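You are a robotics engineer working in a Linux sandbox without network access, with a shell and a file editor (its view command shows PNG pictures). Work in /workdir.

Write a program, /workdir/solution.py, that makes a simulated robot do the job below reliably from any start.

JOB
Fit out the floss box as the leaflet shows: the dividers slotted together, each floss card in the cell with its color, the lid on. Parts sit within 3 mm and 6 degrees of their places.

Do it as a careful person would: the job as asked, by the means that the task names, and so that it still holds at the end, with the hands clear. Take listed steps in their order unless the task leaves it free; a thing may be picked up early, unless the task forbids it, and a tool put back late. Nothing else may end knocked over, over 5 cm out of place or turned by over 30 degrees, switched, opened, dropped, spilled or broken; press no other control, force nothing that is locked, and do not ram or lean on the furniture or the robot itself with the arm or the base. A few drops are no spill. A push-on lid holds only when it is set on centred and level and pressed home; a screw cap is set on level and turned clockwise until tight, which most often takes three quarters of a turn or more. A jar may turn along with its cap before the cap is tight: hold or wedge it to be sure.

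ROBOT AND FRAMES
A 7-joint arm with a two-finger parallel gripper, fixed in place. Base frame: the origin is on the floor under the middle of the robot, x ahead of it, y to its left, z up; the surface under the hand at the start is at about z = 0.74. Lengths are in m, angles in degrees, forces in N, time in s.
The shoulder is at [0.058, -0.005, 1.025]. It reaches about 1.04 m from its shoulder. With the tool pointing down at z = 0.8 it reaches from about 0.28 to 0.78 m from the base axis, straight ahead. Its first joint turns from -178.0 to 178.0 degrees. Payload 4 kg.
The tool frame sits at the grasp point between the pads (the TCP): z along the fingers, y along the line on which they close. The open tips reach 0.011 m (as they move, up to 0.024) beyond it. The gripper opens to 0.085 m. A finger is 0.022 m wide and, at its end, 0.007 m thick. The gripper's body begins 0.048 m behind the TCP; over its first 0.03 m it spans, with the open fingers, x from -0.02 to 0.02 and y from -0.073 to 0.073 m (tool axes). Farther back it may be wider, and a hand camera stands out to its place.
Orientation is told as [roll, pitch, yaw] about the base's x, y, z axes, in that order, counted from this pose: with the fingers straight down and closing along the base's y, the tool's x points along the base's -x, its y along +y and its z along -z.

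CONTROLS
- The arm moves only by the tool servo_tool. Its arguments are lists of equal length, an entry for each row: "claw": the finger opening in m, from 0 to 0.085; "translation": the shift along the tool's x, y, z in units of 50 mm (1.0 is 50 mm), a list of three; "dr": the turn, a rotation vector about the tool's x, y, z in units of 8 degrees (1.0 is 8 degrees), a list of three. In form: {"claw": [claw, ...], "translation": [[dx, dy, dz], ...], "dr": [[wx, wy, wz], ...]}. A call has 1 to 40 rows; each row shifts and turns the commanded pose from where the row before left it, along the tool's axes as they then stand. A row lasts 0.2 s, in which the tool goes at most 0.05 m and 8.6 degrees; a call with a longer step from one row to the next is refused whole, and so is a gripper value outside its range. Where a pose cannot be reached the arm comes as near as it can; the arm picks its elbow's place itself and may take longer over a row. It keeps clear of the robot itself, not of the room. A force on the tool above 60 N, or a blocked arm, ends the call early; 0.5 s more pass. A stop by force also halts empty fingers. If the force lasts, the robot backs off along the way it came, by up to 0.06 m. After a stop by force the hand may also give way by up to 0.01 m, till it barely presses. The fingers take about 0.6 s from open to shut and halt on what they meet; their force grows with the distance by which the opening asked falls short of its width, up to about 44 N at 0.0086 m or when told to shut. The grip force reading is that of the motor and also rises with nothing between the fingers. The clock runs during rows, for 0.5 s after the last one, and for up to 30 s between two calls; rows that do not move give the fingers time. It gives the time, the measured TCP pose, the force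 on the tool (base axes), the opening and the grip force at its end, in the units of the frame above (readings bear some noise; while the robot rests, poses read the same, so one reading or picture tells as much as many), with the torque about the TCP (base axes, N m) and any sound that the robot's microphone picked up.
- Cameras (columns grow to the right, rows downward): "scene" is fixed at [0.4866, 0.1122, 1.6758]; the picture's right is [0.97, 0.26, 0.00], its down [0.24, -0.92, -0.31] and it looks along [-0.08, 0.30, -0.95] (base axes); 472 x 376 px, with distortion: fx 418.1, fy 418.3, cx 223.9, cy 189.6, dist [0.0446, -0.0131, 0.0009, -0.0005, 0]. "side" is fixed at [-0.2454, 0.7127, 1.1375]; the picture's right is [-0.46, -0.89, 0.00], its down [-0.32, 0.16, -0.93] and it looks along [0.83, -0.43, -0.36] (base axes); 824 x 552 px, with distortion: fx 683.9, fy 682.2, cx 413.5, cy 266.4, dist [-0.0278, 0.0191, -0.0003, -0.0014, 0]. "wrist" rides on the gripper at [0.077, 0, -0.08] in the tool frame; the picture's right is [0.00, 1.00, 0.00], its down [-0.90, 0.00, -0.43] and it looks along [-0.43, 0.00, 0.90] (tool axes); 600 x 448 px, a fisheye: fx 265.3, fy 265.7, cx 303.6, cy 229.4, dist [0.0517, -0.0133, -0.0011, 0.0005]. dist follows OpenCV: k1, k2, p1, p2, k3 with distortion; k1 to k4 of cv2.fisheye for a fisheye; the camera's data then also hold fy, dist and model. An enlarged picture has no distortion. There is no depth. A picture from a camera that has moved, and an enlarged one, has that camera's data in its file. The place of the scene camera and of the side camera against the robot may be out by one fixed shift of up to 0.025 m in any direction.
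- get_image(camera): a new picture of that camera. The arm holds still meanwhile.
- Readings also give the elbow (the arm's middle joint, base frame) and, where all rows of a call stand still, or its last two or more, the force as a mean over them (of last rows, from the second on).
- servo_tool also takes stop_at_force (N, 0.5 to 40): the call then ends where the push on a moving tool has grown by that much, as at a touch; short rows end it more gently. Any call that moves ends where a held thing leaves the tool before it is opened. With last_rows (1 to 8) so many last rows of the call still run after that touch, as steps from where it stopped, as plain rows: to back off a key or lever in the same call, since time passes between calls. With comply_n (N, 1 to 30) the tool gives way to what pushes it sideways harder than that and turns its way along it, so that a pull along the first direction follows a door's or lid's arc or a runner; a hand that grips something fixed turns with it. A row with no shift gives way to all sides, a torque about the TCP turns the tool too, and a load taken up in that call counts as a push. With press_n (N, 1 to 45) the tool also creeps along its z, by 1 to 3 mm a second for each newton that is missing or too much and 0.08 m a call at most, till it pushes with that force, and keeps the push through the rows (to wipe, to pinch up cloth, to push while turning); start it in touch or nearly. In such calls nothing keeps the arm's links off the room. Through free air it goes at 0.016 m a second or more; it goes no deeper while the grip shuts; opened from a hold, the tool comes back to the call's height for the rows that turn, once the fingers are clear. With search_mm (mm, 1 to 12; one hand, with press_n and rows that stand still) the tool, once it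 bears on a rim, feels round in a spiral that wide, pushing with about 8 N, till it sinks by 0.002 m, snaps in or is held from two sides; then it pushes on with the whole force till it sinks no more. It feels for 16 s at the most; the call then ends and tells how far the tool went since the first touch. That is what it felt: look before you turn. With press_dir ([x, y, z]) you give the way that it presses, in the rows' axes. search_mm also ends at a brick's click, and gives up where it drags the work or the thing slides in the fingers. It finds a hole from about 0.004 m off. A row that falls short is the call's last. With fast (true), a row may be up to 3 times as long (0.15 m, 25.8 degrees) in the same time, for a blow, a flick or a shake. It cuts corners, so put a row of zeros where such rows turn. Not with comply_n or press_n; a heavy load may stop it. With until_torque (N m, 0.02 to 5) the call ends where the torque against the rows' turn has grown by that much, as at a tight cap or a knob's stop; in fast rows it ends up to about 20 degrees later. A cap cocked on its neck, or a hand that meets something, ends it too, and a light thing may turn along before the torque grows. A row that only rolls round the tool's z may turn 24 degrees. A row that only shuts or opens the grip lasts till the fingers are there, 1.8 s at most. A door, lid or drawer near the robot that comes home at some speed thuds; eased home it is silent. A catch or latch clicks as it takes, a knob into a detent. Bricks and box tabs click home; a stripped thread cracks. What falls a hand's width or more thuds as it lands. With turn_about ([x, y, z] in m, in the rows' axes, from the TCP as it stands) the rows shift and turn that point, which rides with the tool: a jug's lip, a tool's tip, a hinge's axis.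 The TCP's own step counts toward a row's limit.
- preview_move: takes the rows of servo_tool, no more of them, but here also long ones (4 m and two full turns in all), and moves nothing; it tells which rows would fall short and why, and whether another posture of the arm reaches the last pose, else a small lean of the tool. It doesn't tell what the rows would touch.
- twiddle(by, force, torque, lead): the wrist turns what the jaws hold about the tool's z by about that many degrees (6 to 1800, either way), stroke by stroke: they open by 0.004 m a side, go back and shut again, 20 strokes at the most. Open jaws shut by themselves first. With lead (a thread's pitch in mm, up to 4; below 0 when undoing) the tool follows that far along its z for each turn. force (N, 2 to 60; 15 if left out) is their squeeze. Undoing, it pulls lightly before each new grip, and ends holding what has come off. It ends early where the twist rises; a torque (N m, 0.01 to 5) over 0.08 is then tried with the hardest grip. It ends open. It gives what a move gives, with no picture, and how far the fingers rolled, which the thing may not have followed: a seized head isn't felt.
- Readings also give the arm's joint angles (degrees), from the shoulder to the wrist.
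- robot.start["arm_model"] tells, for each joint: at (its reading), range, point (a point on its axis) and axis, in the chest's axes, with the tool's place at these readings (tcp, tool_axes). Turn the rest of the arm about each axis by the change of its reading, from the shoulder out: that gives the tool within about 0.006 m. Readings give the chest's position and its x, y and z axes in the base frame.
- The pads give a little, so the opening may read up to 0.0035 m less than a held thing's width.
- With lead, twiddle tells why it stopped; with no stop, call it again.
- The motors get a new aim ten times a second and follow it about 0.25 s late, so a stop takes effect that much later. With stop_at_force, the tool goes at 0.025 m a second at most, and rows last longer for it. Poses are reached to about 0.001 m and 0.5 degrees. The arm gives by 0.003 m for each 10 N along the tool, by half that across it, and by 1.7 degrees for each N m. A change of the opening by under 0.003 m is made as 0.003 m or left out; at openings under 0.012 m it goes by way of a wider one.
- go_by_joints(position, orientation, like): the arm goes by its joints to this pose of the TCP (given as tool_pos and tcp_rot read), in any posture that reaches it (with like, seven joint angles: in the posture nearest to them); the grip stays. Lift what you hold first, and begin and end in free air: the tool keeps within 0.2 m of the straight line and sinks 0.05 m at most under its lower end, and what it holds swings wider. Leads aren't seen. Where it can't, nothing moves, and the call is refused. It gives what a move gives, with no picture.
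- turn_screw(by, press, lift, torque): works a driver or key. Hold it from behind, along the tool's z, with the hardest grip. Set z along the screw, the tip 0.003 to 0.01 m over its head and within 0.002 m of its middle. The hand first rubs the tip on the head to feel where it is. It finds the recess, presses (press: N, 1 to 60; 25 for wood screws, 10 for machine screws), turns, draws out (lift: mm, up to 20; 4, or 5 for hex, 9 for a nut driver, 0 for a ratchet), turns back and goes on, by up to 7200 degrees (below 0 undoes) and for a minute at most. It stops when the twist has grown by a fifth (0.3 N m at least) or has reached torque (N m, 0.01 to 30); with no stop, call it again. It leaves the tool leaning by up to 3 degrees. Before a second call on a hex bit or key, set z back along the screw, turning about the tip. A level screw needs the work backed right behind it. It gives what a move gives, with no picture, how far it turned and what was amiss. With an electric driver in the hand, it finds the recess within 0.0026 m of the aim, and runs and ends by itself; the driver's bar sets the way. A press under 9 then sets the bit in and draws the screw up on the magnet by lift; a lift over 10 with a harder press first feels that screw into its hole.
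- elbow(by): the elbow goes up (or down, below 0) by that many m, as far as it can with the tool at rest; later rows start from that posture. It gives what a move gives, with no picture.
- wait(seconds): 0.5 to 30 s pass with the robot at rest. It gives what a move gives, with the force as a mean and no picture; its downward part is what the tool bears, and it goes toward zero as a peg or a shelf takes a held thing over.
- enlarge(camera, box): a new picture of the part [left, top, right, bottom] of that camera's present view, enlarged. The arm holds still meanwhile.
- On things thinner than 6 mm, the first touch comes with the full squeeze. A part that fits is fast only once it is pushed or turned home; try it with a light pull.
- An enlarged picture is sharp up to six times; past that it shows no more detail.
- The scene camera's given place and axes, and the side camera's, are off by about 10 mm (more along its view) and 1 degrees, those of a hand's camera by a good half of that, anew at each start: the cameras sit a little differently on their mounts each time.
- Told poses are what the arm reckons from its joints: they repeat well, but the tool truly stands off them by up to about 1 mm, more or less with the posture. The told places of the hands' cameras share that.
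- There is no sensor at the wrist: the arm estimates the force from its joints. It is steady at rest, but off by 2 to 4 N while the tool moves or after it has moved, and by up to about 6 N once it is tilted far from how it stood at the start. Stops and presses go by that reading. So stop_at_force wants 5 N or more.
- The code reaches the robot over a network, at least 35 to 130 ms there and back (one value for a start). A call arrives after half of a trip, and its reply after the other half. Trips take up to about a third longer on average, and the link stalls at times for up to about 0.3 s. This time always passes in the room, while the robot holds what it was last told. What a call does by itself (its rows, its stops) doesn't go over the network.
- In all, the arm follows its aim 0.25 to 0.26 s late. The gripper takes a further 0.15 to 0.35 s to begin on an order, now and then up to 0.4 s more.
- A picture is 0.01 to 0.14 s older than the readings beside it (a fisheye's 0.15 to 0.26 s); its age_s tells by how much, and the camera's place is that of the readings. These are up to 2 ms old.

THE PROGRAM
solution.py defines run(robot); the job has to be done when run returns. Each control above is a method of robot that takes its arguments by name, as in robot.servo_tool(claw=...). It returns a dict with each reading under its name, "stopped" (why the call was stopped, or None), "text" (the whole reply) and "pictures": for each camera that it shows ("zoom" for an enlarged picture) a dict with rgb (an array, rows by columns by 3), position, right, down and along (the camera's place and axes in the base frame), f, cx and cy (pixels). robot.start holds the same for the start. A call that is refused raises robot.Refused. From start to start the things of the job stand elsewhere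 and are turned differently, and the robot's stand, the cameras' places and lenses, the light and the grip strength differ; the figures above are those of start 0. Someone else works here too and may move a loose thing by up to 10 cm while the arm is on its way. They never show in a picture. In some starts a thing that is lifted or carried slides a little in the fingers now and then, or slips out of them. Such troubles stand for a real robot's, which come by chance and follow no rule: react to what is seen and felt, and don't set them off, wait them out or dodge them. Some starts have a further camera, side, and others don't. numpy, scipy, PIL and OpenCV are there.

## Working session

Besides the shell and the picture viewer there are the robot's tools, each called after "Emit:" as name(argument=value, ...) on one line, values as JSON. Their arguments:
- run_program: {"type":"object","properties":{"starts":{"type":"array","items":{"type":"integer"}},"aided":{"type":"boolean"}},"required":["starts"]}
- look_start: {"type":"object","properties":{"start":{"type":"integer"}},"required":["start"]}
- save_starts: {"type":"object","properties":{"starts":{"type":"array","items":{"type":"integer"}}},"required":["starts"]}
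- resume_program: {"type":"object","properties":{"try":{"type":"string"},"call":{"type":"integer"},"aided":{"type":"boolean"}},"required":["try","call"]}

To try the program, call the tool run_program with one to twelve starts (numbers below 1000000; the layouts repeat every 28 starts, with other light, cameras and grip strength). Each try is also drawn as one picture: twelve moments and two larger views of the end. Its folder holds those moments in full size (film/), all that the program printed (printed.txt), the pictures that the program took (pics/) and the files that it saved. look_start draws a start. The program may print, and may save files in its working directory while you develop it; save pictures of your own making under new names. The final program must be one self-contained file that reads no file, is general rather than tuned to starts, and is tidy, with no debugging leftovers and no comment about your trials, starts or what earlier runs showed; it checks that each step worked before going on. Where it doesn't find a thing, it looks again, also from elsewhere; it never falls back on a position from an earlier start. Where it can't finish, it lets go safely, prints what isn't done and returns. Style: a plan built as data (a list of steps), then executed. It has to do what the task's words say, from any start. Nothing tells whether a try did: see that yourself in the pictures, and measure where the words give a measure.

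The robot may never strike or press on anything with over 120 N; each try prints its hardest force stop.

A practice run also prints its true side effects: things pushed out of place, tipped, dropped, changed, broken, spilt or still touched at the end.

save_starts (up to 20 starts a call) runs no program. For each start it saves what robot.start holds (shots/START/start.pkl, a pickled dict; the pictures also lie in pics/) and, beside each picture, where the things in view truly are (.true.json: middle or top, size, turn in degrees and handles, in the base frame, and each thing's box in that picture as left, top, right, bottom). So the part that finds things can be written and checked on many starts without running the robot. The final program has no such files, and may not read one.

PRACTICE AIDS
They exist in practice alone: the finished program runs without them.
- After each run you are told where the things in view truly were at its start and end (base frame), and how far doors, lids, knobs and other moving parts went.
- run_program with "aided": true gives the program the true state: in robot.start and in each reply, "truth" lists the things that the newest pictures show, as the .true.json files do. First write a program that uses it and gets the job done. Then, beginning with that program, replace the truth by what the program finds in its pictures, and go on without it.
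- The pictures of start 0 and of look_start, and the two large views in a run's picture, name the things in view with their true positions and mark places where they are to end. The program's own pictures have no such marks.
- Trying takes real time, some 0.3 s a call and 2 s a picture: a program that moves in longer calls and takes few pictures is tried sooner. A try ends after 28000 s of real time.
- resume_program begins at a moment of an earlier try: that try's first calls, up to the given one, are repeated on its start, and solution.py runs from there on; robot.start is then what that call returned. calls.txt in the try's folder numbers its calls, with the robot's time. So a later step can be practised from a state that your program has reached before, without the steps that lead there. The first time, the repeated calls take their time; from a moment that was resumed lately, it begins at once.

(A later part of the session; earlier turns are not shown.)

```bash
cd /workdir && for s in 14 11; do echo "=== $s"; ls runs/064_start$s; wc -l runs/064_start$s/log.txt; cut -c1-170 runs/064_start$s/log.txt | head -150; done
```

```text
=== 14
calls.txt
film
film.png
log.txt
pics
printed.txt
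s0.pkl
s135.pkl
s149.pkl
s28.pkl
s308.pkl
s49.pkl
solution.py
v1.pkl
v10.pkl
v100.pkl
v101.pkl
v102.pkl
v103.pkl
v104.pkl
v105.pkl
v106.pkl
v107.pkl
v108.pkl
v109.pkl
v11.pkl
v110.pkl
v111.pkl
v112.pkl
v113.pkl
v114.pkl
v115.pkl
v116.pkl
v117.pkl
v12.pkl
v13.pkl
v14.pkl
v15.pkl
v16.pkl
v17.pkl
v18.pkl
v19.pkl
v2.pkl
v20.pkl
v21.pkl
v22.pkl
v23.pkl
v24.pkl
v25.pkl
v26.pkl
v27.pkl
v28.pkl
v29.pkl
v3.pkl
v30.pkl
v31.pkl
v32.pkl
v33.pkl
v34.pkl
v35.pkl
v36.pkl
v37.pkl
v38.pkl
v39.pkl
v4.pkl
v40.pkl
v41.pkl
v42.pkl
v43.pkl
v44.pkl
v45.pkl
v46.pkl
v47.pkl
v48.pkl
v49.pkl
v5.pkl
v50.pkl
v51.pkl
v52.pkl
v53.pkl
v54.pkl
v55.pkl
v56.pkl
v57.pkl
v58.pkl
v59.pkl
v6.pkl
v60.pkl
v61.pkl
v62.pkl
v63.pkl
v64.pkl
v65.pkl
v66.pkl
v67.pkl
v68.pkl
v69.pkl
v7.pkl
v70.pkl
v71.pkl
v72.pkl
v73.pkl
v74.pkl
v75.pkl
v76.pkl
v77.pkl
v78.pkl
v79.pkl
v8.pkl
v80.pkl
v81.pkl
v82.pkl
v83.pkl
v84.pkl
v85.pkl
v86.pkl
v87.pkl
v88.pkl
v89.pkl
v9.pkl
v90.pkl
v91.pkl
v92.pkl
v93.pkl
v94.pkl
v95.pkl
v96.pkl
v97.pkl
v98.pkl
v99.pkl
475 runs/064_start14/log.txt
===== find the box and the parts call 0 cpu 0
    move c1 t5.6 [ 441.3  272.8 1000.1] [ 14.9 -20.1   0.    0.2] e[ 0.3 -1.   0. ] w85.1 j[ 11 112  -5  35   6] F[-1.4, -1.5, -0.6]  
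  view 1 call 2
    move c3 t8.0 [561.2 371.7 860.3] [-0.1 -0.1 -0.   0.1] e[-0.   0.2 -0. ] w85.1 j[ 12  60 -10  69   6] F[-2.1, 0.7, 0.6]  
  view 2 call 4
    move c5 t11.2 [560.6 409.6 860.4] [  0.1  -0.1   0.  -77.5] e[-0.2 -0.3  0.1] w85.1 j[ 28  53 -24  75 -65] F[-1.5, -0.9, 1.1]  
  view 3 call 6
    move c7 t16.7 [599.  361.5 860. ] [-0.1 -0.  -0.  77.7] e[ 0.6 -0.5 -0.3] w85.1 j[-4 51  4 73 76] F[-0.9, -0.5, 0.4]  
  view 4 call 8
    move c9 t20.7 [529.  346.8 838.2] [ 15.1 -19.8   0.    0. ] e[ 0.2 -0.2  0.9] w85.1 j[  8 104 -21  16  20] F[-2.9, 0.2, 0.8]  
  view 5 call 10
    move c11 t24.4 [575.8 378.3 806.3] [-0.1 -0.1 -0.   0.3] e[-0.6  0.  -0.8] w0.0 j[ 16  58 -15  66   9] F[-2.0, -0.4, 0.3]  
    move c12 t26.3 [576.2 377.9 779.1] [-0.   0.   0.   0.3] e[-0.2 -0.4  0. ] w0.0 j[ 16  59 -16  63  10] F[-3.1, 0.3, 2.5]  
    move c13 t29.9 [576.5 377.6 772.3] [-0.   0.   0.   0.4] e[ 0.1 -0.7  8.2] w0.0 j[ 16  59 -16  62  10] F[-1.8, -1.1, 1.7] stopped in row 15: the force on the tool cha
    move c14 t31.0 [576.4 379.4 808. ] [ 0.1 -0.1  0.  -0.3] e[0.  1.1 0.9] w0.0 j[ 16  58 -15  66   8] F[-1.1, -0.2, 0.7]  
 felt 748.3801212080122 748.6053652487765
 box [576.4 378.3 748.6] y-44.5 t0.0 ERR[0.4 0.3 0.1] ty-45.0 tt0 mount [ 1.4  4.9 11.4] [-0.5  0.6 -0.5]
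    move c15 t33.6 [ 466.5  303.5 1041.5] [ 14.9 -20.    0.   -0.6] e[-1.   1.5 -0.3] w84.7 j[ 18 100  -6  44   6] F[-1.7, -2.7, -0.9]  
  view 6 call 16
    move c17 t36.9 [469.3 440.  981.8] [26.  14.3  0.  13.2] e[ 1.   0.4 -0.1] w84.7 j[  3  67 -33  74  39] F[-2.6, -1.9, 0.2]  
  view 7 call 18
    move c19 t40.8 [286.4 557.9 978.5] [ -2.2 -29.7  -0.  -14.2] e[ 0.4  1.8 -0.3] w84.7 j[ 30  68  10  68 -24] F[-0.9, -1.0, 1.3]  
  view 8 call 20
    move c21 t46.8 [723.2  93.5 982.2] [29.2 -5.6  0.  12.3] e[-1.6 -1.5  0.3] w84.7 j[ 14  48 -41  84  35] F[-1.8, -1.1, 1.2]  
  view 9 call 22
    move c23 t50.4 [660.5 301.8 979.5] [-21.  -21.3  -0.  -13.3] e[0.1 0.3 0.7] w84.7 j[ 42  47  -4  77 -15] F[0.9, 0.8, 0.8]  
  view 10 call 24
 part comb strip [755.8  79.4 750.6] y-134.5 t0.0 ERR[ 0.8 -0.6  0.6] ty45.0 tt0
 part comb strip [726.2 109.1 750.8] y-134.4 t0.0 ERR[1.2 0.1 0.8] ty45.0 tt0
 part tab divider [635.2 198.7 750.2] y-134.4 t0.0 ERR[ 0.2 -1.3  0.2] ty-45.0 tt0
 part tab divider [665.1 169.3 750.4] y-134.4 t0.0 ERR[ 1.1 -0.7  0.4] ty-45.0 tt0
 part tab divider [694.9 139.9 750.6] y-134.5 t0.0 ERR[ 0.9 -0.1  0.6] ty-45.0 tt0
 part tab divider [605.4 228.1 749.9] y-134.4 t0.0 ERR[ 0.4 -0.9 -0.1] ty-45.0 tt0
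 part red card [442.7 568.2 750. ] y-134.6 t0.0 ERR[-0.3  0.2  0.5] ty-45.0 tt0
 part orange card [343.5 532.7 750.1] y-134.8 t0.0 ERR[ 0.5 -1.3  0.6] ty-45.0 tt0
 part yellow card [507.9 504.2 750. ] y-134.4 t0.0 ERR[-0.1  1.2  0.5] ty-45.0 tt0
 part green card [377.2 632.6 750.1] y-135.2 t0.0 ERR[-0.8 -0.4  0.6] ty-45.0 tt0
 part teal card [408.6 468.7 750.4] y-135.5 t0.0 ERR[0.6 0.7 0.9] ty-45.0 tt0
 part blue card [310.9 564.9 750. ] y-135.0 t0.0 ERR none near
 part purple card [409.9 600.5 750. ] y-134.6 t0.0 ERR[-0.1 -0.5  0.5] ty-45.0 tt0
 part pink card [441.4 436.2 750.1] y-134.7 t0.0 ERR[0.4 0.2 0.6] ty-45.0 tt0
 part grey card [475.5 536.  750.3] y-134.7 t0.0 ERR[-0.5 -0.   0.8] ty-45.0 tt0
 part black card [376.2 500.5 750. ] y-134.8 t0.0 ERR[ 0.2 -0.5  0.5] ty-45.0 tt0
    move c25 t56.5 [722.  243.2 899.2] [26.5 -9.3  0.   6.9] e[-0.1 -0.2  0.7] w84.7 j[ 10  60 -38  60  36] F[-1.1, -1.5, 0.2]  
  view 11 call 26
    move c27 t59.4 [684.2 330.9 896.3] [-10.9 -25.8  -0.   -7.9] e[ 0.9 -0.1 -0.5] w84.7 j[ 41  60 -12  55  -9] F[-2.2, -2.8, -0.1]  
  view 12 call 28
 lid [757.  308.5 749.3] y121.2 t0.0 0.14946597814559937
===== comb strips call 28 cpu 8
=== comb strip call 28 cpu 8
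    move c29 t62.8 [703.6 155.6 866.5] [-17.1 -16.5  -0.   28.8] e[-0.8 -0.5 -0.1] w84.7 j[33 66 -5 55 25] F[-0.5, -0.1, 0.8]  
  view 13 call 30
    move c31 t64.8 [725.7 112.  844.9] [-0.   0.   0.  35.2] e[-0.4 -0.8  0.3] w84.7 j[ 19  43 -17  78  43] F[-1.2, -1.0, 0.8]  
  view 14 call 32
 take comb strip w4 lean 0 cost 1 claw 16 scoop False
    move c33 t67.4 [725.1 109.4 812.6] [-0.1 -0.1 -0.  35.5] e[-0.3  0.  -0.2] w16.3 j[ 18  46 -17  73  43] F[-2.0, -0.1, 0.9]  
    move c34 t69.1 [725.1 109.  790.5] [-0.1 -0.1 -0.  35.6] e[-0.4 -0.3 -0.3] w16.3 j[ 18  47 -17  71  44] F[-2.0, -1.5, 2.2]  
    move c35 t70.3 [725.1 109.  790.6] [-0.1 -0.1 -0.  35.6] e w4.1 j[ 18  47 -17  71  44] F[-1.9, -1.4, 2.4]  
    move c36 t76.5 [584.4 386.8 817.9] [  0.1   0.    0.  -81.5] e[ 1.3  1.1 -0.6] w4.1 j[ 37  54 -34  73 -64] F[-1.1, -0.6, 0.5]  
  view 15 call 37
  refit box v[15] q0.90 True [576.4 378.  748.6] y-44.5 t0.0 d[ 0.2 -0.2 -0. ][-0.  0. -0.] ERR[ 0.4 -0.   0.1] ty-45.0 tt0
  view 16 call 38
  refit comb strip v[16] q0.91 True [584.4 386.5 777.6] y135.9 t0.3 d[0.1 0.3 0.1][-0.1 -0.1  0.5] ERR[ 0.4 -0.6 -0.4] ty-45.0 tt1
    move c39 t77.9 [584.  385.7 818. ] [  0.1  -0.    0.  -81.9] e[ 0.6  0.1 -0.4] w4.1 j[ 37  54 -34  73 -64] F[-1.6, 0.2, 0.7]  
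    move c40 t78.6 [584.  385.8 814.7] [  0.1   0.1   0.  -81.9] e[0.6 0.2 0.1] w4.1 j[ 37  55 -34  73 -64] F[-1.7, 0.0, -0.3]  
    move c41 t85.6 [583.7 386.3 810. ] [ -0.4   0.1   0.  -82. ] e[0.3 0.7 1.1] w4.1 j[ 37  54 -34  73 -64] F[-1.2, 0.0, 0.0]  
  view 17 call 42
  refit comb strip v[17] q0.95 True [583.8 385.4 770. ] y135.5 t0.4 d[-0.2  0.1  0.3][-0.   0.2  0.1] ERR[-0.2 -0.5 -0. ] ty-45.0 tt0
    move c43 t87.6 [583.4 386.  792.1] [ -0.3   0.1   0.  -82. ] e[-0.   0.3 -0.3] w4.1 j[ 37  55 -34  71 -64] F[-1.9, -1.4, 1.2]  
    move c44 t88.9 [583.5 386.2 789.9] [ -0.3   0.1   0.  -82. ] e[0.1 0.5 0.5] w4.1 j[ 36  55 -34  70 -64] F[-2.3, -1.7, -0.1]  
    move c45 t90.2 [583.6 386.2 789.6] [  0.    0.    0.  -82.3] e w8.1 j[ 36  56 -34  70 -64] F[-2.9, -0.9, 0.7]  
    move c46 t91.5 [583.8 386.3 806.1] [  0.    0.    0.  -82.3] e[0.3 0.3 0.4] w8.1 j[ 37  55 -34  72 -65] F[-2.2, -0.4, 0.0]  
    move c47 t92.5 [584.3 385.8 812.3] [  0.    0.    0.  -82.2] e[ 0.8 -0.2  0.7] w8.1 j[ 37  54 -34  72 -65] F[-2.5, 0.7, -0.7]  
    move c48 t94.2 [587.7 385.2 842.8] [  0.1  -0.3   0.  -81.4] e[0.6 0.  0.4] w85.1 j[ 37  52 -32  76 -65] F[-2.5, -0.9, -0.2]  
  view 18 call 49
  refit box v[18] q0.87 True [576.8 378.3 748.6] y-44.7 t0.0 d[0.1 0.5 0. ][-0.   0.  -0.2] ERR[-0.2 -0.7  0.1] ty-45.0 tt0
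  read comb strip v18 True q0.92 [ 0.   0.2 -0.1] [0.3 0.2 0. ] ERR[-0.  -0.5  0.5] ty-45.0 tt0
 settled comb strip False [0.2 0.3]
=== comb strip call 49 cpu 9
    move c50 t99.8 [732.8 125.9 865.9] [-17.1 -16.5  -0.   31.9] e[-1.4 -0.5 -0.5] w85.1 j[30 61 -4 56 27] F[-1.0, 0.4, 0.5]  
  view 19 call 51
    move c52 t101.8 [754.4  82.6 844.4] [ 0.1 -0.4  0.  38. ] e[-1.4 -0.5  0. ] w85.1 j[ 16  31 -15  83  43] F[-2.9, -1.3, -0.5]  
  view 20 call 53
 take comb strip w4 lean 0 cost 1 claw 16 scoop False
    move c54 t104.0 [754.9  79.8 813.2] [ 0.3  0.   0.  38.3] e[-0.4  0.3  0.2] w15.5 j[ 16  33 -15  80  44] F[-2.1, -0.3, 1.3]  
    move c55 t105.8 [755.1  79.5 791.1] [ 0.3  0.   0.  38.3] e[-0.2 -0.1  0.1] w15.5 j[ 16  34 -15  77  44] F[-1.7, 0.4, 1.4]  
    move c56 t107.2 [755.1  79.4 791.3] [ 0.3  0.   0.  38.3] e w4.1 j[ 16  34 -15  77  44] F[-1.5, 0.2, 1.6]  
  DROP at row 9 of 26 call 57 [675.6 205.1 834.9]
    move c58 t111.5 [675.6 205.2 833.9] [  0.2  -0.2   0.  -13.2] e w0.0 j[ 24  54 -21  71  -2] F[-1.3, -0.5, 1.1]  
TROUBLE the comb strip slipped out
    move c59 t112.7 [675.6 205.2 834. ] [  0.2  -0.2   0.  -13.2] e w8.1 j[ 24  54 -21  71  -2] F[-1.4, -0.4, 1.1]  
    move c60 t114.2 [676.1 204.7 851.1] [  0.2  -0.3   0.  -13.1] e[ 0.6 -0.4  0.2] w8.1 j[ 24  53 -21  73  -2] F[-2.1, 0.3, 0.5]  
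    move c61 t115.2 [675.9 204.7 856.8] [  0.2  -0.2   0.  -13.2] e[ 0.4 -0.4  0.2] w8.1 j[ 24  52 -21  74  -2] F[-2.4, -0.5, 0.5]  
    move c62 t117.3 [649.9 275.3 917.1] [-24.1  -6.7  -0.   -5.9] e[ 0.2  0.2 -0.1] w85.1 j[32 33 -4 93 -7] F[-0.4, 0.2, 1.7]  
  view 21 call 63
    move c64 t120.1 [590.6 178.5 908.6] [  9.8 -28.2   0.   -0. ] e[ 0.7 -0.5  0. ] w85.1 j[ 11 110 -22  16  21] F[-3.0, -1.2, 0.9]  
  view 22 call 65
    move c66 t122.8 [696.7 139.6 918.7] [23.1  9.9  0.   6. ] e[ 0.4  0.3 -1. ] w85.1 j[  4  30 -27  97  18] F[-3.9, -1.1, 1.3]  
  view 23 call 67
 search comb strip 0 v23 at [675.9 205.3] 1.38 0.56/0.91* 0.50/0.91 0.47/0.91 0.36/0.85 [690.3 179.1 769.2] y15.8 t71.3 ERR[0.5 0.3 0. ] ty-2.0 tt71
    move c68 t138.0 [722.  243.5 898.1] [26.4 -8.8  0.   7.3] e[-0.9  0.1 -0.4] w85.1 j[  2  59 -30  59  32] F[-3.2, -1.6, 1.2]  
  view 24 call 69
    move c70 t140.8 [683.5 330.4 896.8] [-10.6 -25.8  -0.   -7.5] e[-0.6 -0.5  0. ] w85.1 j[ 33  60  -4  54 -12] F[-1.8, -1.6, 0.4]  
  view 25 call 71
 lid [756.8 308.5 749.1] y121.1 t0.0 0.602470874786377
 shelves comb strip call 71
 take comb strip w24 lean 19 cost 42 claw 28 scoop False
    move c72 t145.2 [692.5 174.5 819. ] [ 18.7  -1.4   0.  -26.6] e[ 0.3 -0.2  0.5] w28.1 j[ 14  61 -34  64  -1] F[-1.4, -0.6, 0.9]  
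    move c73 t147.0 [692.8 181.5 797.5] [ 18.7  -1.4   0.  -27.2] e[-0.1 -0.2 -0.2] w28.1 j[ 13  62 -34  62   0] F[-1.6, -1.5, 1.3]  
    move c74 t148.1 [693.8 181.6 799.8] [ 18.7  -1.5   0.  -27.2] e w0.0 j[ 13  62 -34  62   0] F[-2.3, -0.3, 2.7]  
TROUBLE the fingers missed the comb strip
    move c75 t149.4 [693.1 181.7 798.7] [ 18.7  -1.5   0.  -27.2] e w8.1 j[ 13  62 -34  61   0] F[-1.4, -0.7, 2.0]  
    move c76 t150.8 [693.3 175.8 813.4] [ 18.7  -1.5   0.  -26.8] e[ 0.9 -0.7  0.7] w8.1 j[ 13  62 -34  63  -1] F[-1.7, -1.6, -0.7]  
    move c77 t151.7 [692.8 176.4 829.2] [ 18.7  -1.5   0.  -26.8] e[ 0.4 -0.1 -0.6] w8.1 j[ 14  61 -33  65  -2] F[-2.5, -2.0, 0.6]  
    move c78 t154.7 [659.5 257.9 917.1] [-23.4  -9.4  -0.   -6.7] e[1.1 0.3 0.5] w85.1 j[ 30  41   0  85 -10] F[-0.5, 0.0, 0.4]  
  view 26 call 79
    move c80 t157.3 [606.3 166.6 909.4] [  8.8 -28.2   0.    0.1] e[0.5 0.  0.8] w85.1 j[  8 107 -15  17  15] F[-1.4, -0.8, 2.2]  
  view 27 call 81
    move c82 t160.0 [701.1 120.7 919.1] [24.7  5.6  0.   6.8] e[ 0.4  0.2 -0.1] w85.1 j[  0  40 -24  88  21] F[-2.7, -2.0, 0.3]  
  view 28 call 83
 search comb strip 0 v28 at [692.5 190.3] 1.38 0.58/0.82* 0.58/0.82 0.58/0.82 0.58/0.82 [693.2 190.9 776.3] y-0.4 t89.9 ERR[ 0.2 -0.1  0.3] ty-1.0 tt90
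    move c84 t174.2 [722.2 243.7 897.7] [26.6 -8.7  0.   7.4] e[-0.5  0.3 -0.8] w85.1 j[ -4  59 -25  58  29] F[-2.6, -1.9, 0.1]  
  view 29 call 85
    move c86 t177.1 [683.4 330.9 896.6] [-10.6 -25.8  -0.   -7.5] e[-0.5 -0.  -0.2] w85.1 j[ 28  60   2  54 -15] F[-1.1, -1.1, 0.3]  
  view 30 call 87
 lid [757.  307.8 749.3] y121.3 t0.0 0.5818159580230713
 shelves comb strip call 87
 take comb strip w24 lean 12 cost 1 claw 40 scoop False
    move c88 t180.3 [683.2 203.  820.1] [  0.2 -12.1   0.  -18.5] e[-0.3  0.2  0.3] w40.7 j[ 19  72 -15  47 -10] F[-1.0, -2.3, -1.3]  
    move c89 t182.1 [687.2 202.4 797.9] [  0.2 -12.1   0.  -18.3] e[-1.  -0.4 -0.4] w40.7 j[ 18  71 -15  45  -9] F[-1.6, 0.9, -0.6]  
    move c90 t183.2 [688.1 202.2 798.9] [  0.1 -12.2   0.  -18.2] e w24.1 j[ 18  71 -15  46  -9] F[-0.2, -0.1, 0.0]  
    move c91 t186.4 [726.8 346.1 821.4] [  6.2 -10.    0.    3.6] e[-0.1  0.3  0.4] w24.1 j[ 10  38 -11  65   8] F[-0.6, -1.1, 0.3]  
 shelf slant 0
    move c92 t187.8 [726.9 346.  810.4] [ 6.2 -9.9  0.   3.6] e[-0.   0.2 -0.8] w24.1 j[  9  39 -11  64   9] F[-1.8, -1.2, 2.0]  
    move c93 t189.2 [727.  346.1 808.8] [  6.2 -10.    0.    3.6] e[0.1 0.3 0.6] w24.1 j[  9  39 -11  63   9] F[-2.5, -1.3, 2.6]  
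    move c94 t190.8 [727.  346.1 808.8] [  6.2 -10.    0.    3.6] e w31.8 j[  9  39 -11  63   9] F[-2.7, -1.4, 1.7]  
    move c95 t192.4 [723.4 344.3 824.4] [  6.2 -10.    0.    3.6] e[-0.7  0.1  0.2] w31.8 j[  9  40 -11  64   9] F[-1.9, -0.2, -0.5]  
    move c96 t193.3 [724.1 343.7 841.8] [  6.2 -10.    0.    3.6] e[-0.  -0.5  0.1] w31.8 j[  9  39 -10  66   8] F[-0.7, -0.2, -0.6]  
    move c97 t195.5 [666.3 399.1 914. ] [-17.6 -20.4  -0.   -7.9] e[-1.1 -0.2  0.6] w85.1 j[ 25  24   4  86 -14] F[-1.4, -0.2, 0.9]  
  view 31 call 98
    move c99 t198.1 [642.7 304.8 901.8] [ 15.9 -29.7   0.   -0.2] e[ 0.2 -0.5 -0.2] w85.1 j[ 3 95 -9 16  9] F[-3.2, -0.7, -0.4]  
  view 32 call 100
    move c101 t200.7 [734.1 272.5 915.5] [26.7  3.4  0.   8.1] e[ 0.   0.3 -0.4] w85.1 j[-11  20 -17  89  17] F[-1.3, -2.4, 2.1]  
  view 33 call 102
 search comb strip 0 v33 at [732.  349.2] 1.46 0.60/0.91* [737.4 338.4 784.8] y-148.3 t89.9 ERR[ 0.1 -0.4 -0.2] ty31.0 tt90
 take comb strip w4 lean 50 cost 53 claw 19 scoop False
    move c103 t205.5 [703.  375.9 811.5] [-30.9 -39.   -0.   21.2] e[-0.2 -0.1 -0.5] w18.9 j[27 39 26 67 -8] F[-0.6, -0.7, 1.4]  
    move c104 t207.2 [716.1 365.4 797.3] [-30.9 -39.   -0.   22.4] e[-0.3 -0.1 -0.5] w18.9 j[27 39 26 65 -8] F[-1.1, 0.6, 1.4]  
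    move c105 t208.6 [718.  364.4 805.3] [-31.2 -39.8  -0.   21.9] e w6.3 j[28 39 26 65 -9] F[-3.2, -3.5, 8.1]  
 put_down comb strip call 105
=== 11
calls.txt
film
film.png
log.txt
pics
printed.txt
s0.pkl
s224.pkl
s292.pkl
s367.pkl
s43.pkl
s64.pkl
solution.py
v1.pkl
v10.pkl
v100.pkl
v101.pkl
v102.pkl
v103.pkl
v104.pkl
v105.pkl
v106.pkl
v107.pkl
v108.pkl
v11.pkl
v12.pkl
v13.pkl
v14.pkl
v15.pkl
v16.pkl
v17.pkl
v18.pkl
v19.pkl
v2.pkl
v20.pkl
v21.pkl
v22.pkl
v23.pkl
v24.pkl
v25.pkl
v26.pkl
v27.pkl
v28.pkl
v29.pkl
v3.pkl
v30.pkl
v31.pkl
v32.pkl
v33.pkl
v34.pkl
v35.pkl
v36.pkl
v37.pkl
v38.pkl
v39.pkl
v4.pkl
v40.pkl
v41.pkl
v42.pkl
v43.pkl
v44.pkl
v45.pkl
v46.pkl
v47.pkl
v48.pkl
v49.pkl
v5.pkl
v50.pkl
v51.pkl
v52.pkl
v53.pkl
v54.pkl
v55.pkl
v56.pkl
v57.pkl
v58.pkl
v59.pkl
v6.pkl
v60.pkl
v61.pkl
v62.pkl
v63.pkl
v64.pkl
v65.pkl
v66.pkl
v67.pkl
v68.pkl
v69.pkl
v7.pkl
v70.pkl
v71.pkl
v72.pkl
v73.pkl
v74.pkl
v75.pkl
v76.pkl
v77.pkl
v78.pkl
v79.pkl
v8.pkl
v80.pkl
v81.pkl
v82.pkl
v83.pkl
v84.pkl
v85.pkl
v86.pkl
v87.pkl
v88.pkl
v89.pkl
v9.pkl
v90.pkl
v91.pkl
v92.pkl
v93.pkl
v94.pkl
v95.pkl
v96.pkl
v97.pkl
v98.pkl
v99.pkl
561 runs/064_start11/log.txt
===== find the box and the parts call 0 cpu 0
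 UNWIND [125.2, -43.4, 80.7, 90.8, 43.0, 95.8, 137.4]
    move c1 t1.3 [ 459.7  -11.4 1061.6] [  -0.    -0.1   -0.  -178. ] e[0. 0. 0.] w85.1 j[ 81  91  43  96 137] F[0.0, 0.0, -0.1]  
    move c2 t2.5 [ 459.7  -11.4 1061.6] [  -0.    -0.1   -0.  -178. ] e[0. 0. 0.] w85.1 j[ 81  91  43  96 137] F[0.0, 0.1, 0.1]  
    move c4 t13.2 [ 433.7  266.8 1001.8] [ 14.8 -20.4   0.   -0.1] e[-0.7  0.8  1.6] w85.1 j[-29 112   9  34  -8] F[0.0, 0.7, 1.4]  
  view 1 call 5
    move c6 t15.8 [574.3 388.  861.9] [ 0.  -0.2  0.  -0.1] e[0.1 0.  1.4] w85.1 j[-21  52  18  74  -9] F[-0.6, 1.2, 1.3]  
  view 2 call 7
    move c8 t19.1 [574.5 426.7 860.4] [  0.1  -0.1   0.  -77.4] e[ 0.3  0.7 -0.1] w85.1 j[ -7  44   6  77 -80] F[0.2, 0.4, 0.9]  
  view 3 call 9
    move c10 t24.6 [610.9 378.2 860.3] [ 0.2 -0.2  0.  77.8] e[-0.1  0.1 -0.2] w85.1 j[-34  43  30  80  65] F[0.2, 1.6, 1.2]  
  view 4 call 11
    move c12 t28.6 [542.  363.3 838.1] [ 15.5 -20.1   0.    0.1] e[ 0.3 -0.2  0.5] w85.1 j[-10 100  21  17 -18] F[0.5, 1.7, 2.6]  
  view 5 call 13
TROUBLE the views of the box do not agree
    move c14 t31.2 [542.1 363.3 837.9] [ 15.5 -20.1   0.    0.1] e w85.1 j[-10 100  21  17 -18] F[0.6, 1.6, 2.8]  
    move c15 t32.8 [536.4 358.6 852.1] [ 15.5 -20.1   0.    0.2] e[-0.1 -0.7 -0.2] w85.1 j[-11 100  21  18 -18] F[0.0, 1.7, 1.3]  
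    move c16 t34.2 [498.3 325.2 836.1] [ 15.2 -20.2   0.   -0. ] e[ 0.5 -0.3 -0.1] w85.1 j[ -7 111  22  10 -20] F[-0.1, 1.6, 1.5]  
  view 6 call 17
    move c18 t36.3 [531.3 326.6 859.7] [ 0.1 -0.2  0.   0.4] e[ 0.1 -0.3 -0.8] w85.1 j[-8 74  7 61 -4] F[-0.5, 1.5, 0.7]  
  view 7 call 19
    move c20 t39.6 [532.6 365.6 859.8] [  0.2  -0.3   0.  -77.8] e[-0.1  0.7 -0.7] w85.1 j[ 11  68  -9  64 -72] F[0.7, 0.6, 1.2]  
  view 8 call 21
    move c22 t45.1 [568.4 315.6 860.1] [ 0.2 -0.2  0.  78. ] e[ 0.9  0.1 -0.4] w85.1 j[-26  67  21  66  64] F[0.0, 2.0, 1.6]  
  view 9 call 23
    move c24 t49.2 [502.8 306.9 842.3] [ 12.1 -17.4   0.    0.3] e[ 0.3 -0.1 -0.1] w85.1 j[ -3 108   6  17  -5] F[0.0, 1.3, 2.5]  
  view 10 call 25
    move c26 t53.2 [563.3 347.1 807.2] [ 0.1 -0.   0.   0. ] e[-0.5 -0.  -0.2] w0.0 j[-4 66  4 60 -2] F[0.2, 1.5, 1.8]  
    move c27 t55.2 [563.9 347.2 778.8] [ 0.1 -0.   0.   0.1] e[ 0.1  0.1 -0.6] w0.0 j[-4 67  4 57 -2] F[0.5, 2.0, 0.4]  
    move c28 t58.2 [563.8 347.  772.4] [0.1 0.1 0.  0.1] e[-0.  -0.1  8. ] w0.0 j[-4 67  4 56 -2] F[0.1, 2.5, 1.5] stopped in row 12: the force on the tool changed by as 
    move c29 t59.4 [563.5 347.1 807.5] [ 0.1 -0.   0.   0. ] e[-0.3 -0.   0.1] w0.0 j[-4 66  4 60 -2] F[0.5, 1.4, 1.1]  
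 felt 748.6736071250543 748.7053652487765
 box [563.8 347.1 748.7] y-25.6 t0.0 ERR[-0.2  0.1  0.2] ty-26.0 tt0 mount [ 2.3 -3.2 -2.9] [ 0.6  0.1 -0.3]
    move c30 t62.0 [ 438.8  263.8 1025. ] [ 14.4 -20.7   0.   -0.3] e[-1.3 -1.2 -0.8] w85.1 j[ -8 109   2  39  -2] F[0.9, 2.0, 2.3]  
  view 11 call 31
    move c32 t65.5 [458.1 427.4 970.2] [26.  14.4  0.  13.8] e[0.5 0.3 0.5] w85.1 j[-22  72 -17  66  31] F[0.9, 0.1, -0.2]  
  view 12 call 33
    move c34 t69.4 [281.  540.6 967.5] [ -2.5 -29.7  -0.  -14.1] e[-0.5 -0.  -0.1] w85.1 j[  7  73  28  69 -38] F[0.7, 1.5, 2.1]  
  view 13 call 35
    move c36 t75.2 [707.2  91.7 969.7] [29.1 -5.8  0.  12.7] e[ 0.9 -0.1 -0. ] w85.1 j[ -8  54 -24  75  30] F[-0.5, 1.9, 2.4]  
  view 14 call 37
    move c38 t79.0 [646.  292.9 968.5] [-20.8 -21.2  -0.  -12.9] e[0.2 0.6 0.9] w85.1 j[ 21  54  14  73 -25] F[0.7, 1.7, 1.8]  
  view 15 call 39
 part comb strip [754.9  79.2 749.8] y-135.0 t0.0 ERR[-0.1 -0.8 -0.2] ty45.0 tt0
 part comb strip [725.3 109.1 750. ] y-134.9 t0.0 ERR[0.3 0.1 0. ] ty45.0 tt0
 part tab divider [634.8 199.4 749.9] y-134.7 t0.0 ERR[-0.2 -0.6 -0.1] ty-45.0 tt0
 part tab divider [664.5 169.8 749.9] y-134.8 t0.0 ERR[ 0.5 -0.2 -0.1] ty-45.0 tt0
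 part tab divider [694.3 140.3 749.9] y-134.7 t0.0 ERR[ 0.3  0.3 -0.1] ty-45.0 tt0
 part tab divider [605.2 228.9 749.9] y-134.9 t0.0 ERR[ 0.2 -0.1 -0.1] ty-45.0 tt0
 part red card [443.  568.1 750.1] y-134.7 t0.0 ERR[-0.   0.1  0.6] ty-45.0 tt0
 part orange card [343.3 533.  750.5] y-135.0 t0.0 ERR[ 0.3 -1.   1. ] ty-45.0 tt0
 part yellow card [507.8 503.9 750.2] y-134.7 t0.0 ERR[-0.2  0.9  0.7] ty-45.0 tt0
 part green card [377.9 632.9 750. ] y-135.3 t0.0 ERR[-0.1 -0.1  0.5] ty-45.0 tt0
 part teal card [407.5 469.3 751.1] y-134.9 t0.0 ERR[-0.5  1.3  1.6] ty-45.0 tt0
 part blue card [310.7 565.4 750.1] y-134.9 t0.0 ERR none near
 part purple card [410.6 600.2 750.6] y-135.9 t0.0 ERR[ 0.6 -0.8  1.1] ty-45.0 tt0
 part pink card [440.9 436.4 750.3] y-134.6 t0.0 ERR[-0.1  0.4  0.8] ty-45.0 tt0
 part grey card [475.5 535.7 750.6] y-134.7 t0.0 ERR[-0.5 -0.3  1.1] ty-45.0 tt0
 part black card [375.9 500.7 750.4] y-135.0 t0.0 ERR[-0.1 -0.3  0.9] ty-45.0 tt0
    move c40 t85.0 [722.6 206.6 885.6] [ 25.7 -10.6   0.    7.2] e[0.5 0.1 0.3] w85.1 j[-13  64 -17  52  26] F[-0.7, 1.3, 1.1]  
  view 16 call 41
    move c42 t87.9 [690.8 290.9 884.1] [-12.3 -25.3  -0.   -7.5] e[ 0.1 -0.1  0.3] w85.1 j[ 22  64   8  51 -21] F[1.4, 0.3, 1.2]  
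  view 17 call 43
 lid [774.4 271.6 750.6] y45.2 t0.0 0.14117300510406494
===== comb strips call 43 cpu 10
=== comb strip call 43 cpu 10
    move c44 t91.4 [695.2 142.3 858.3] [-17.2 -16.6  -0.   30. ] e[ 1.  -0.1 -0.6] w85.1 j[15 70 13 52 14] F[0.2, 2.1, 2.4]  
  view 18 call 45
    move c46 t93.5 [714.3 101.  836.6] [ 0.2 -0.1  0.  36.5] e[ 0.2 -0.3  0.7] w85.1 j[ 0 48  0 72 37] F[0.4, 0.9, 0.3]  
  view 19 call 47
 take comb strip w4 lean 1 cost 1 claw 16 scoop False
    move c48 t96.0 [725.2 109.8 812.1] [-0.4 -0.4 -0.  36.3] e[ 0.4  0.5 -0.2] w16.0 j[ 0 45  0 72 36] F[-1.1, 0.9, 0.9]  
    move c49 t97.8 [724.8 109.6 790.1] [-0.4 -0.4 -0.  36.3] e[-0.2  0.4 -0.2] w16.0 j[ 0 47  0 69 36] F[0.4, 1.9, 1.9]  
    move c50 t99.0 [724.8 109.7 790.2] [-0.4 -0.4 -0.  36.3] e w4.0 j[ 0 47  0 69 36] F[0.4, 1.9, 2.2]  
    move c51 t104.7 [567.4 355.3 818.5] [  0.2   0.    0.  -60.4] e[-0.9 -0.8 -0.1] w4.0 j[ 15  64 -14  63 -52] F[-0.5, 1.3, 1.8]  
  view 20 call 52
  refit box v[20] q0.77 True [564.3 347.  748.7] y-25.6 t0.0 d[0.4 0.1 0. ][-0.  0. -0.] ERR[ 0.3 -0.   0.2] ty-26.0 tt0
  view 21 call 53
  refit comb strip v[21] q0.97 True [567.6 355.3 778.7] y154.7 t0.2 d[-0.4  0.1  0.6][0.  0.1 0.1] ERR[0.5 0.3 0.7] ty-25.0 tt0
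    move c54 t106.1 [568.5 355.6 818. ] [  0.2   0.    0.  -60.4] e[ 0.  -0.5  0. ] w4.0 j[ 15  64 -14  64 -52] F[-0.3, 1.9, 2.6]  
    move c55 t106.9 [569.  355.8 814.4] [  0.2   0.    0.  -60.3] e[ 0.5 -0.3  0.2] w4.0 j[ 15  64 -14  63 -52] F[-0.9, 2.5, 2.5]  
    move c56 t113.8 [568.2 355.6 809.3] [  0.2   0.    0.  -60.4] e[-0.3 -0.5  0.8] w4.0 j[ 15  64 -14  62 -52] F[0.6, 3.3, 1.3]  
  view 22 call 57
  refit comb strip v[22] q0.93 True [569.2 355.3 770.4] y154.8 t0.7 d[-0.9 -0.1  0.8][-0.   0.7  0.1] ERR[ 1.  -0.7  1.4] ty-25.0 tt0
    move c58 t115.9 [568.1 356.4 791.2] [  0.1   0.5   0.  -60.4] e[-0.   0.1 -0.3] w4.0 j[ 15  64 -14  61 -51] F[0.2, 1.9, 1.8]  
    move c59 t117.3 [568.  356.3 789.1] [  0.1   0.4   0.  -60.4] e[-0.1  0.   0.6] w4.0 j[ 15  64 -14  61 -52] F[-0.5, 1.2, 3.8]  
    move c60 t118.5 [568.4 356.4 787.8] [  0.4   0.8   0.  -60.7] e w8.0 j[ 14  64 -15  61 -51] F[-0.3, 1.4, 1.8]  
    move c61 t119.9 [568.9 356.8 804.3] [  0.4   0.8   0.  -60.7] e[ 0.6  0.6 -0.5] w8.0 j[ 15  63 -14  63 -52] F[0.0, 2.0, 2.1]  
    move c62 t120.9 [568.6 356.4 812.1] [  0.4   0.8   0.  -60.7] e[0.3 0.2 0.3] w8.0 j[ 15  63 -14  64 -52] F[-1.6, 1.9, 0.2]  
    move c63 t122.6 [557.4 364.5 834.3] [  0.   -0.2   0.  -61.6] e[-0.1  0.5 -0.3] w85.1 j[ 17  64 -15  65 -53] F[0.0, 0.7, 1.5]  
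  view 23 call 64
  refit box v[23] q0.79 True [563.8 347.2 748.7] y-25.2 t0.0 d[-0.5  0.   0. ][-0.   0.   0.4] ERR[-0.2  0.2  0.2] ty-25.0 tt0
  read comb strip v23 True q0.92 [-0.2  0.3  0.3] [0.8 0.1 0.3] ERR[-0.   0.4  1. ] ty-25.0 tt0
 settled comb strip False [0.4 0.9]
=== comb strip call 64 cpu 12
    move c65 t127.9 [723.8 112.7 858.8] [-17.  -16.7  -0.   32.9] e[-0.1  0.2  0. ] w85.1 j[12 66 15 53 16] F[0.2, 1.5, 1.7]  
  view 24 call 66
    move c67 t130.0 [744.1  71.  835. ] [ 0.1 -0.1  0.  39.3] e[ 0.5 -0.4 -0.7] w85.1 j[-2 37  2 78 38] F[-0.1, 0.5, 1.4]  
  view 25 call 68
 take comb strip w4 lean 0 cost 1 claw 16 scoop False
    move c69 t132.4 [754.6  80.  812.3] [-0.1 -0.4 -0.  39.2] e[ 0.2  0.4 -0. ] w15.7 j[-2 34  2 78 38] F[-0.2, 0.9, 1.1]  
    move c70 t134.2 [754.8  80.  790. ] [-0.1 -0.4 -0.  39.2] e[ 0.2  0.5 -0.3] w15.7 j[-2 35  2 76 38] F[0.3, 2.2, 2.2]  
    move c71 t135.3 [754.8  80.  790.3] [-0.1 -0.4 -0.  39.2] e w4.0 j[-2 35  2 76 38] F[0.3, 2.3, 2.5]  
  DROP at row 10 of 23 call 72 [646.4 222.7 833.8]
    move c73 t140.0 [646.5 222.7 833.9] [ -0.2  -0.2  -0.  -15.3] e w0.0 j[  6  60  -5  66 -12] F[0.1, 0.8, 1.0]  
TROUBLE the comb strip slipped out
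    move c74 t141.6 [646.5 222.7 833.9] [ -0.2  -0.2  -0.  -15.3] e w8.0 j[  6  60  -5  66 -12] F[-0.1, 0.8, 1.0]  
    move c75 t143.0 [646.6 223.5 850.1] [ -0.2  -0.2  -0.  -15.3] e[0.3 0.7 0.3] w8.0 j[  6  59  -5  68 -13] F[0.6, 0.4, 0.5]  
    move c76 t144.0 [646.3 223.5 856.6] [ -0.2  -0.2  -0.  -15.3] e[-0.   0.7 -0. ] w8.0 j[  6  59  -5  69 -13] F[-0.4, 0.6, 0.8]  
    move c77 t146.2 [602.6 282.1 910.6] [-24.   -7.7  -0.   -6.5] e[0.3 0.7 0. ] w85.1 j[ 14  50  13  84 -17] F[-0.3, 1.3, 2.1]  
  view 26 call 78
    move c79 t148.9 [558.8 192.5 899.2] [  9.3 -24.4   0.   -0.6] e[-0.3  0.2 -0.3] w85.1 j[  0 111   0  18  -1] F[1.1, 2.4, 2.8]  
  view 27 call 80
    move c81 t151.6 [650.2 153.7 911.8] [23.2 10.2  0.   5.9] e[-0.4  0.1 -0.8] w84.8 j[-15  50 -12  83  16] F[0.1, 1.3, 1.7]  
  view 28 call 82
 search comb strip 0 v28 at [646.1 222.6] 1.22 0.50/0.76* 0.50/0.75 0.47/0.76 0.43/0.76 [661.7 209.3 752. ] y-138.6 t74.5 ERR[ 0.4 -0.4  0.2] ty41.0 tt73
 make_room comb strip call 82
 push comb strip call 82
    move c83 t175.3 [629.4 165.1 793.9] [  0.1  -0.    0.  -64.6] e[ 0.1 -0.1 -0.6] w0.0 j[ 12  72 -12  56 -57] F[0.0, 1.5, 1.7]  
    move c84 t176.7 [629.1 165.2 778.9] [  0.1  -0.    0.  -64.6] e[-0.2 -0.  -0.6] w0.0 j[ 12  73 -12  55 -56] F[0.2, 1.3, 3.1]  
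    move c85 t178.9 [654.4 188.3 778.9] [  0.1  -0.    0.  -66. ] e[-0.4  0.6 -0.6] w0.0 j[ 12  64 -12  60 -58] F[-1.2, 0.8, 2.1]  
    move c86 t179.7 [653.7 187.1 779.1] [  0.1  -0.    0.  -65.9] e[ 0.6  0.4 -0.1] w0.0 j[ 12  64 -12  59 -58] F[-0.1, 1.5, 0.9]  
    move c87 t181.2 [653.4 186.9 826.8] [  0.1  -0.    0.  -65.9] e[0.3 0.2 0.2] w0.0 j[ 13  63 -12  65 -59] F[0.9, 0.7, 1.5]  
    move c88 t184.7 [650.1 280.9 911.1] [-24.   -6.8  -0.   -6. ] e[ 0.7 -0.1  0.5] w85.1 j[ 11  32  14  93 -14] F[1.9, 0.5, 2.6]  
  view 29 call 89
    move c90 t187.5 [595.  189.9 893.6] [  9.9 -28.3   0.   -0.4] e[-0.1 -0.2  0.9] w85.1 j[ -3 109   7  12  -8] F[0.0, 1.8, 2.1]  
  view 30 call 91
    move c92 t190.2 [693.8 152.4 912. ] [23.2  9.3  0.   5.4] e[-0.4  0.4 -0.6] w85.1 j[-22  33  -5  91  11] F[-0.1, 0.9, 1.8]  
  view 31 call 93
 search comb strip 0 v31 at [691.5 221. ] 1.23 0.53/0.70* 0.45/0.70 0.43/0.71 0.42/0.70 [662.6 213.4 752. ] y44.8 t89.5 ERR[ 0.1 -0.1  0.1] ty45.0 tt90
 make_room comb strip call 93
 push comb strip call 93
    move c94 t216.7 [633.3 167.2 788.6] [ -0.1  -0.2  -0.  118.9] e[ 0.1  0.1 -0.4] w0.0 j[-32  70  32  60  99] F[-0.2, 1.6, 2.2]  
    move c95 t218.1 [633.7 167.7 774. ] [  0.   -0.1   0.  118.9] e[ 0.5  0.6 -0. ] w0.0 j[-32  71  32  59  98] F[0.0, 2.0, 1.4]  
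    move c96 t219.8 [650.  183.8 773.9] [  0.   -0.1   0.  117.9] e[-0.2 -0.2 -0.1] w0.0 j[-32  65  32  62  99] F[-0.2, 0.6, 2.1]  
    move c97 t220.6 [648.9 182.2 773.9] [ -0.1  -0.2  -0.  118. ] e[ 0.2 -0.3 -0.1] w0.0 j[-32  65  32  61  99] F[-0.7, 0.6, 2.2]  
    move c98 t222.1 [648.8 181.6 826.6] [ -0.1  -0.2  -0.  118. ] e[ 0.1 -0.9  0. ] w0.0 j[-33  63  30  67 100] F[0.5, 1.0, 2.1]  
    move c99 t227.5 [642.8 278.2 911. ] [-24.   -7.2  -0.   -6. ] e[-0.  -0.6  0.4] w85.1 j[  2  37  22  91 -17] F[0.1, 0.4, 1.3]  
  view 32 call 100
    move c101 t230.2 [588.8 188.3 892.5] [ 10.  -28.4   0.   -0.3] e[ 0.2  0.4 -0.2] w85.1 j[ -8 110  20  12 -19] F[-0.4, 1.6, 2.3]  
  view 33 call 102
    move c103 t232.9 [687.7 149.3 912.9] [23.4  9.5  0.   5.6] e[-0.  -0.5  0.3] w85.1 j[-32  36   3  90   8] F[0.0, 1.7, 1.0]  
  view 34 call 104
 search comb strip 0 v34 at [685.  218.8] 1.30 0.55/0.77* [675.5 226.8 751.7] y45.0 t89.1 ERR[-0.  -0.6 -0.1] ty45.0 tt90
    move c105 t235.8 [722.7 206.7 885.7] [ 25.8 -10.6   0.    7.1] e[-0.1  0.4  0.4] w85.1 j[-34  63   5  51  12] F[-0.3, 0.6, 0.5]  
  view 35 call 106
    move c107 t238.7 [691.5 290.7 883.8] [-12.2 -25.3  -0.   -7.7] e[ 0.  -0.1  0. ] w85.1 j[  0  64  30  55 -34] F[0.9, 1.1, 1.7]  
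  view 36 call 108
 lid [774.3 271.7 750.6] y45.1 t0.0 0.6458491683006287
 shelves comb strip call 108
```

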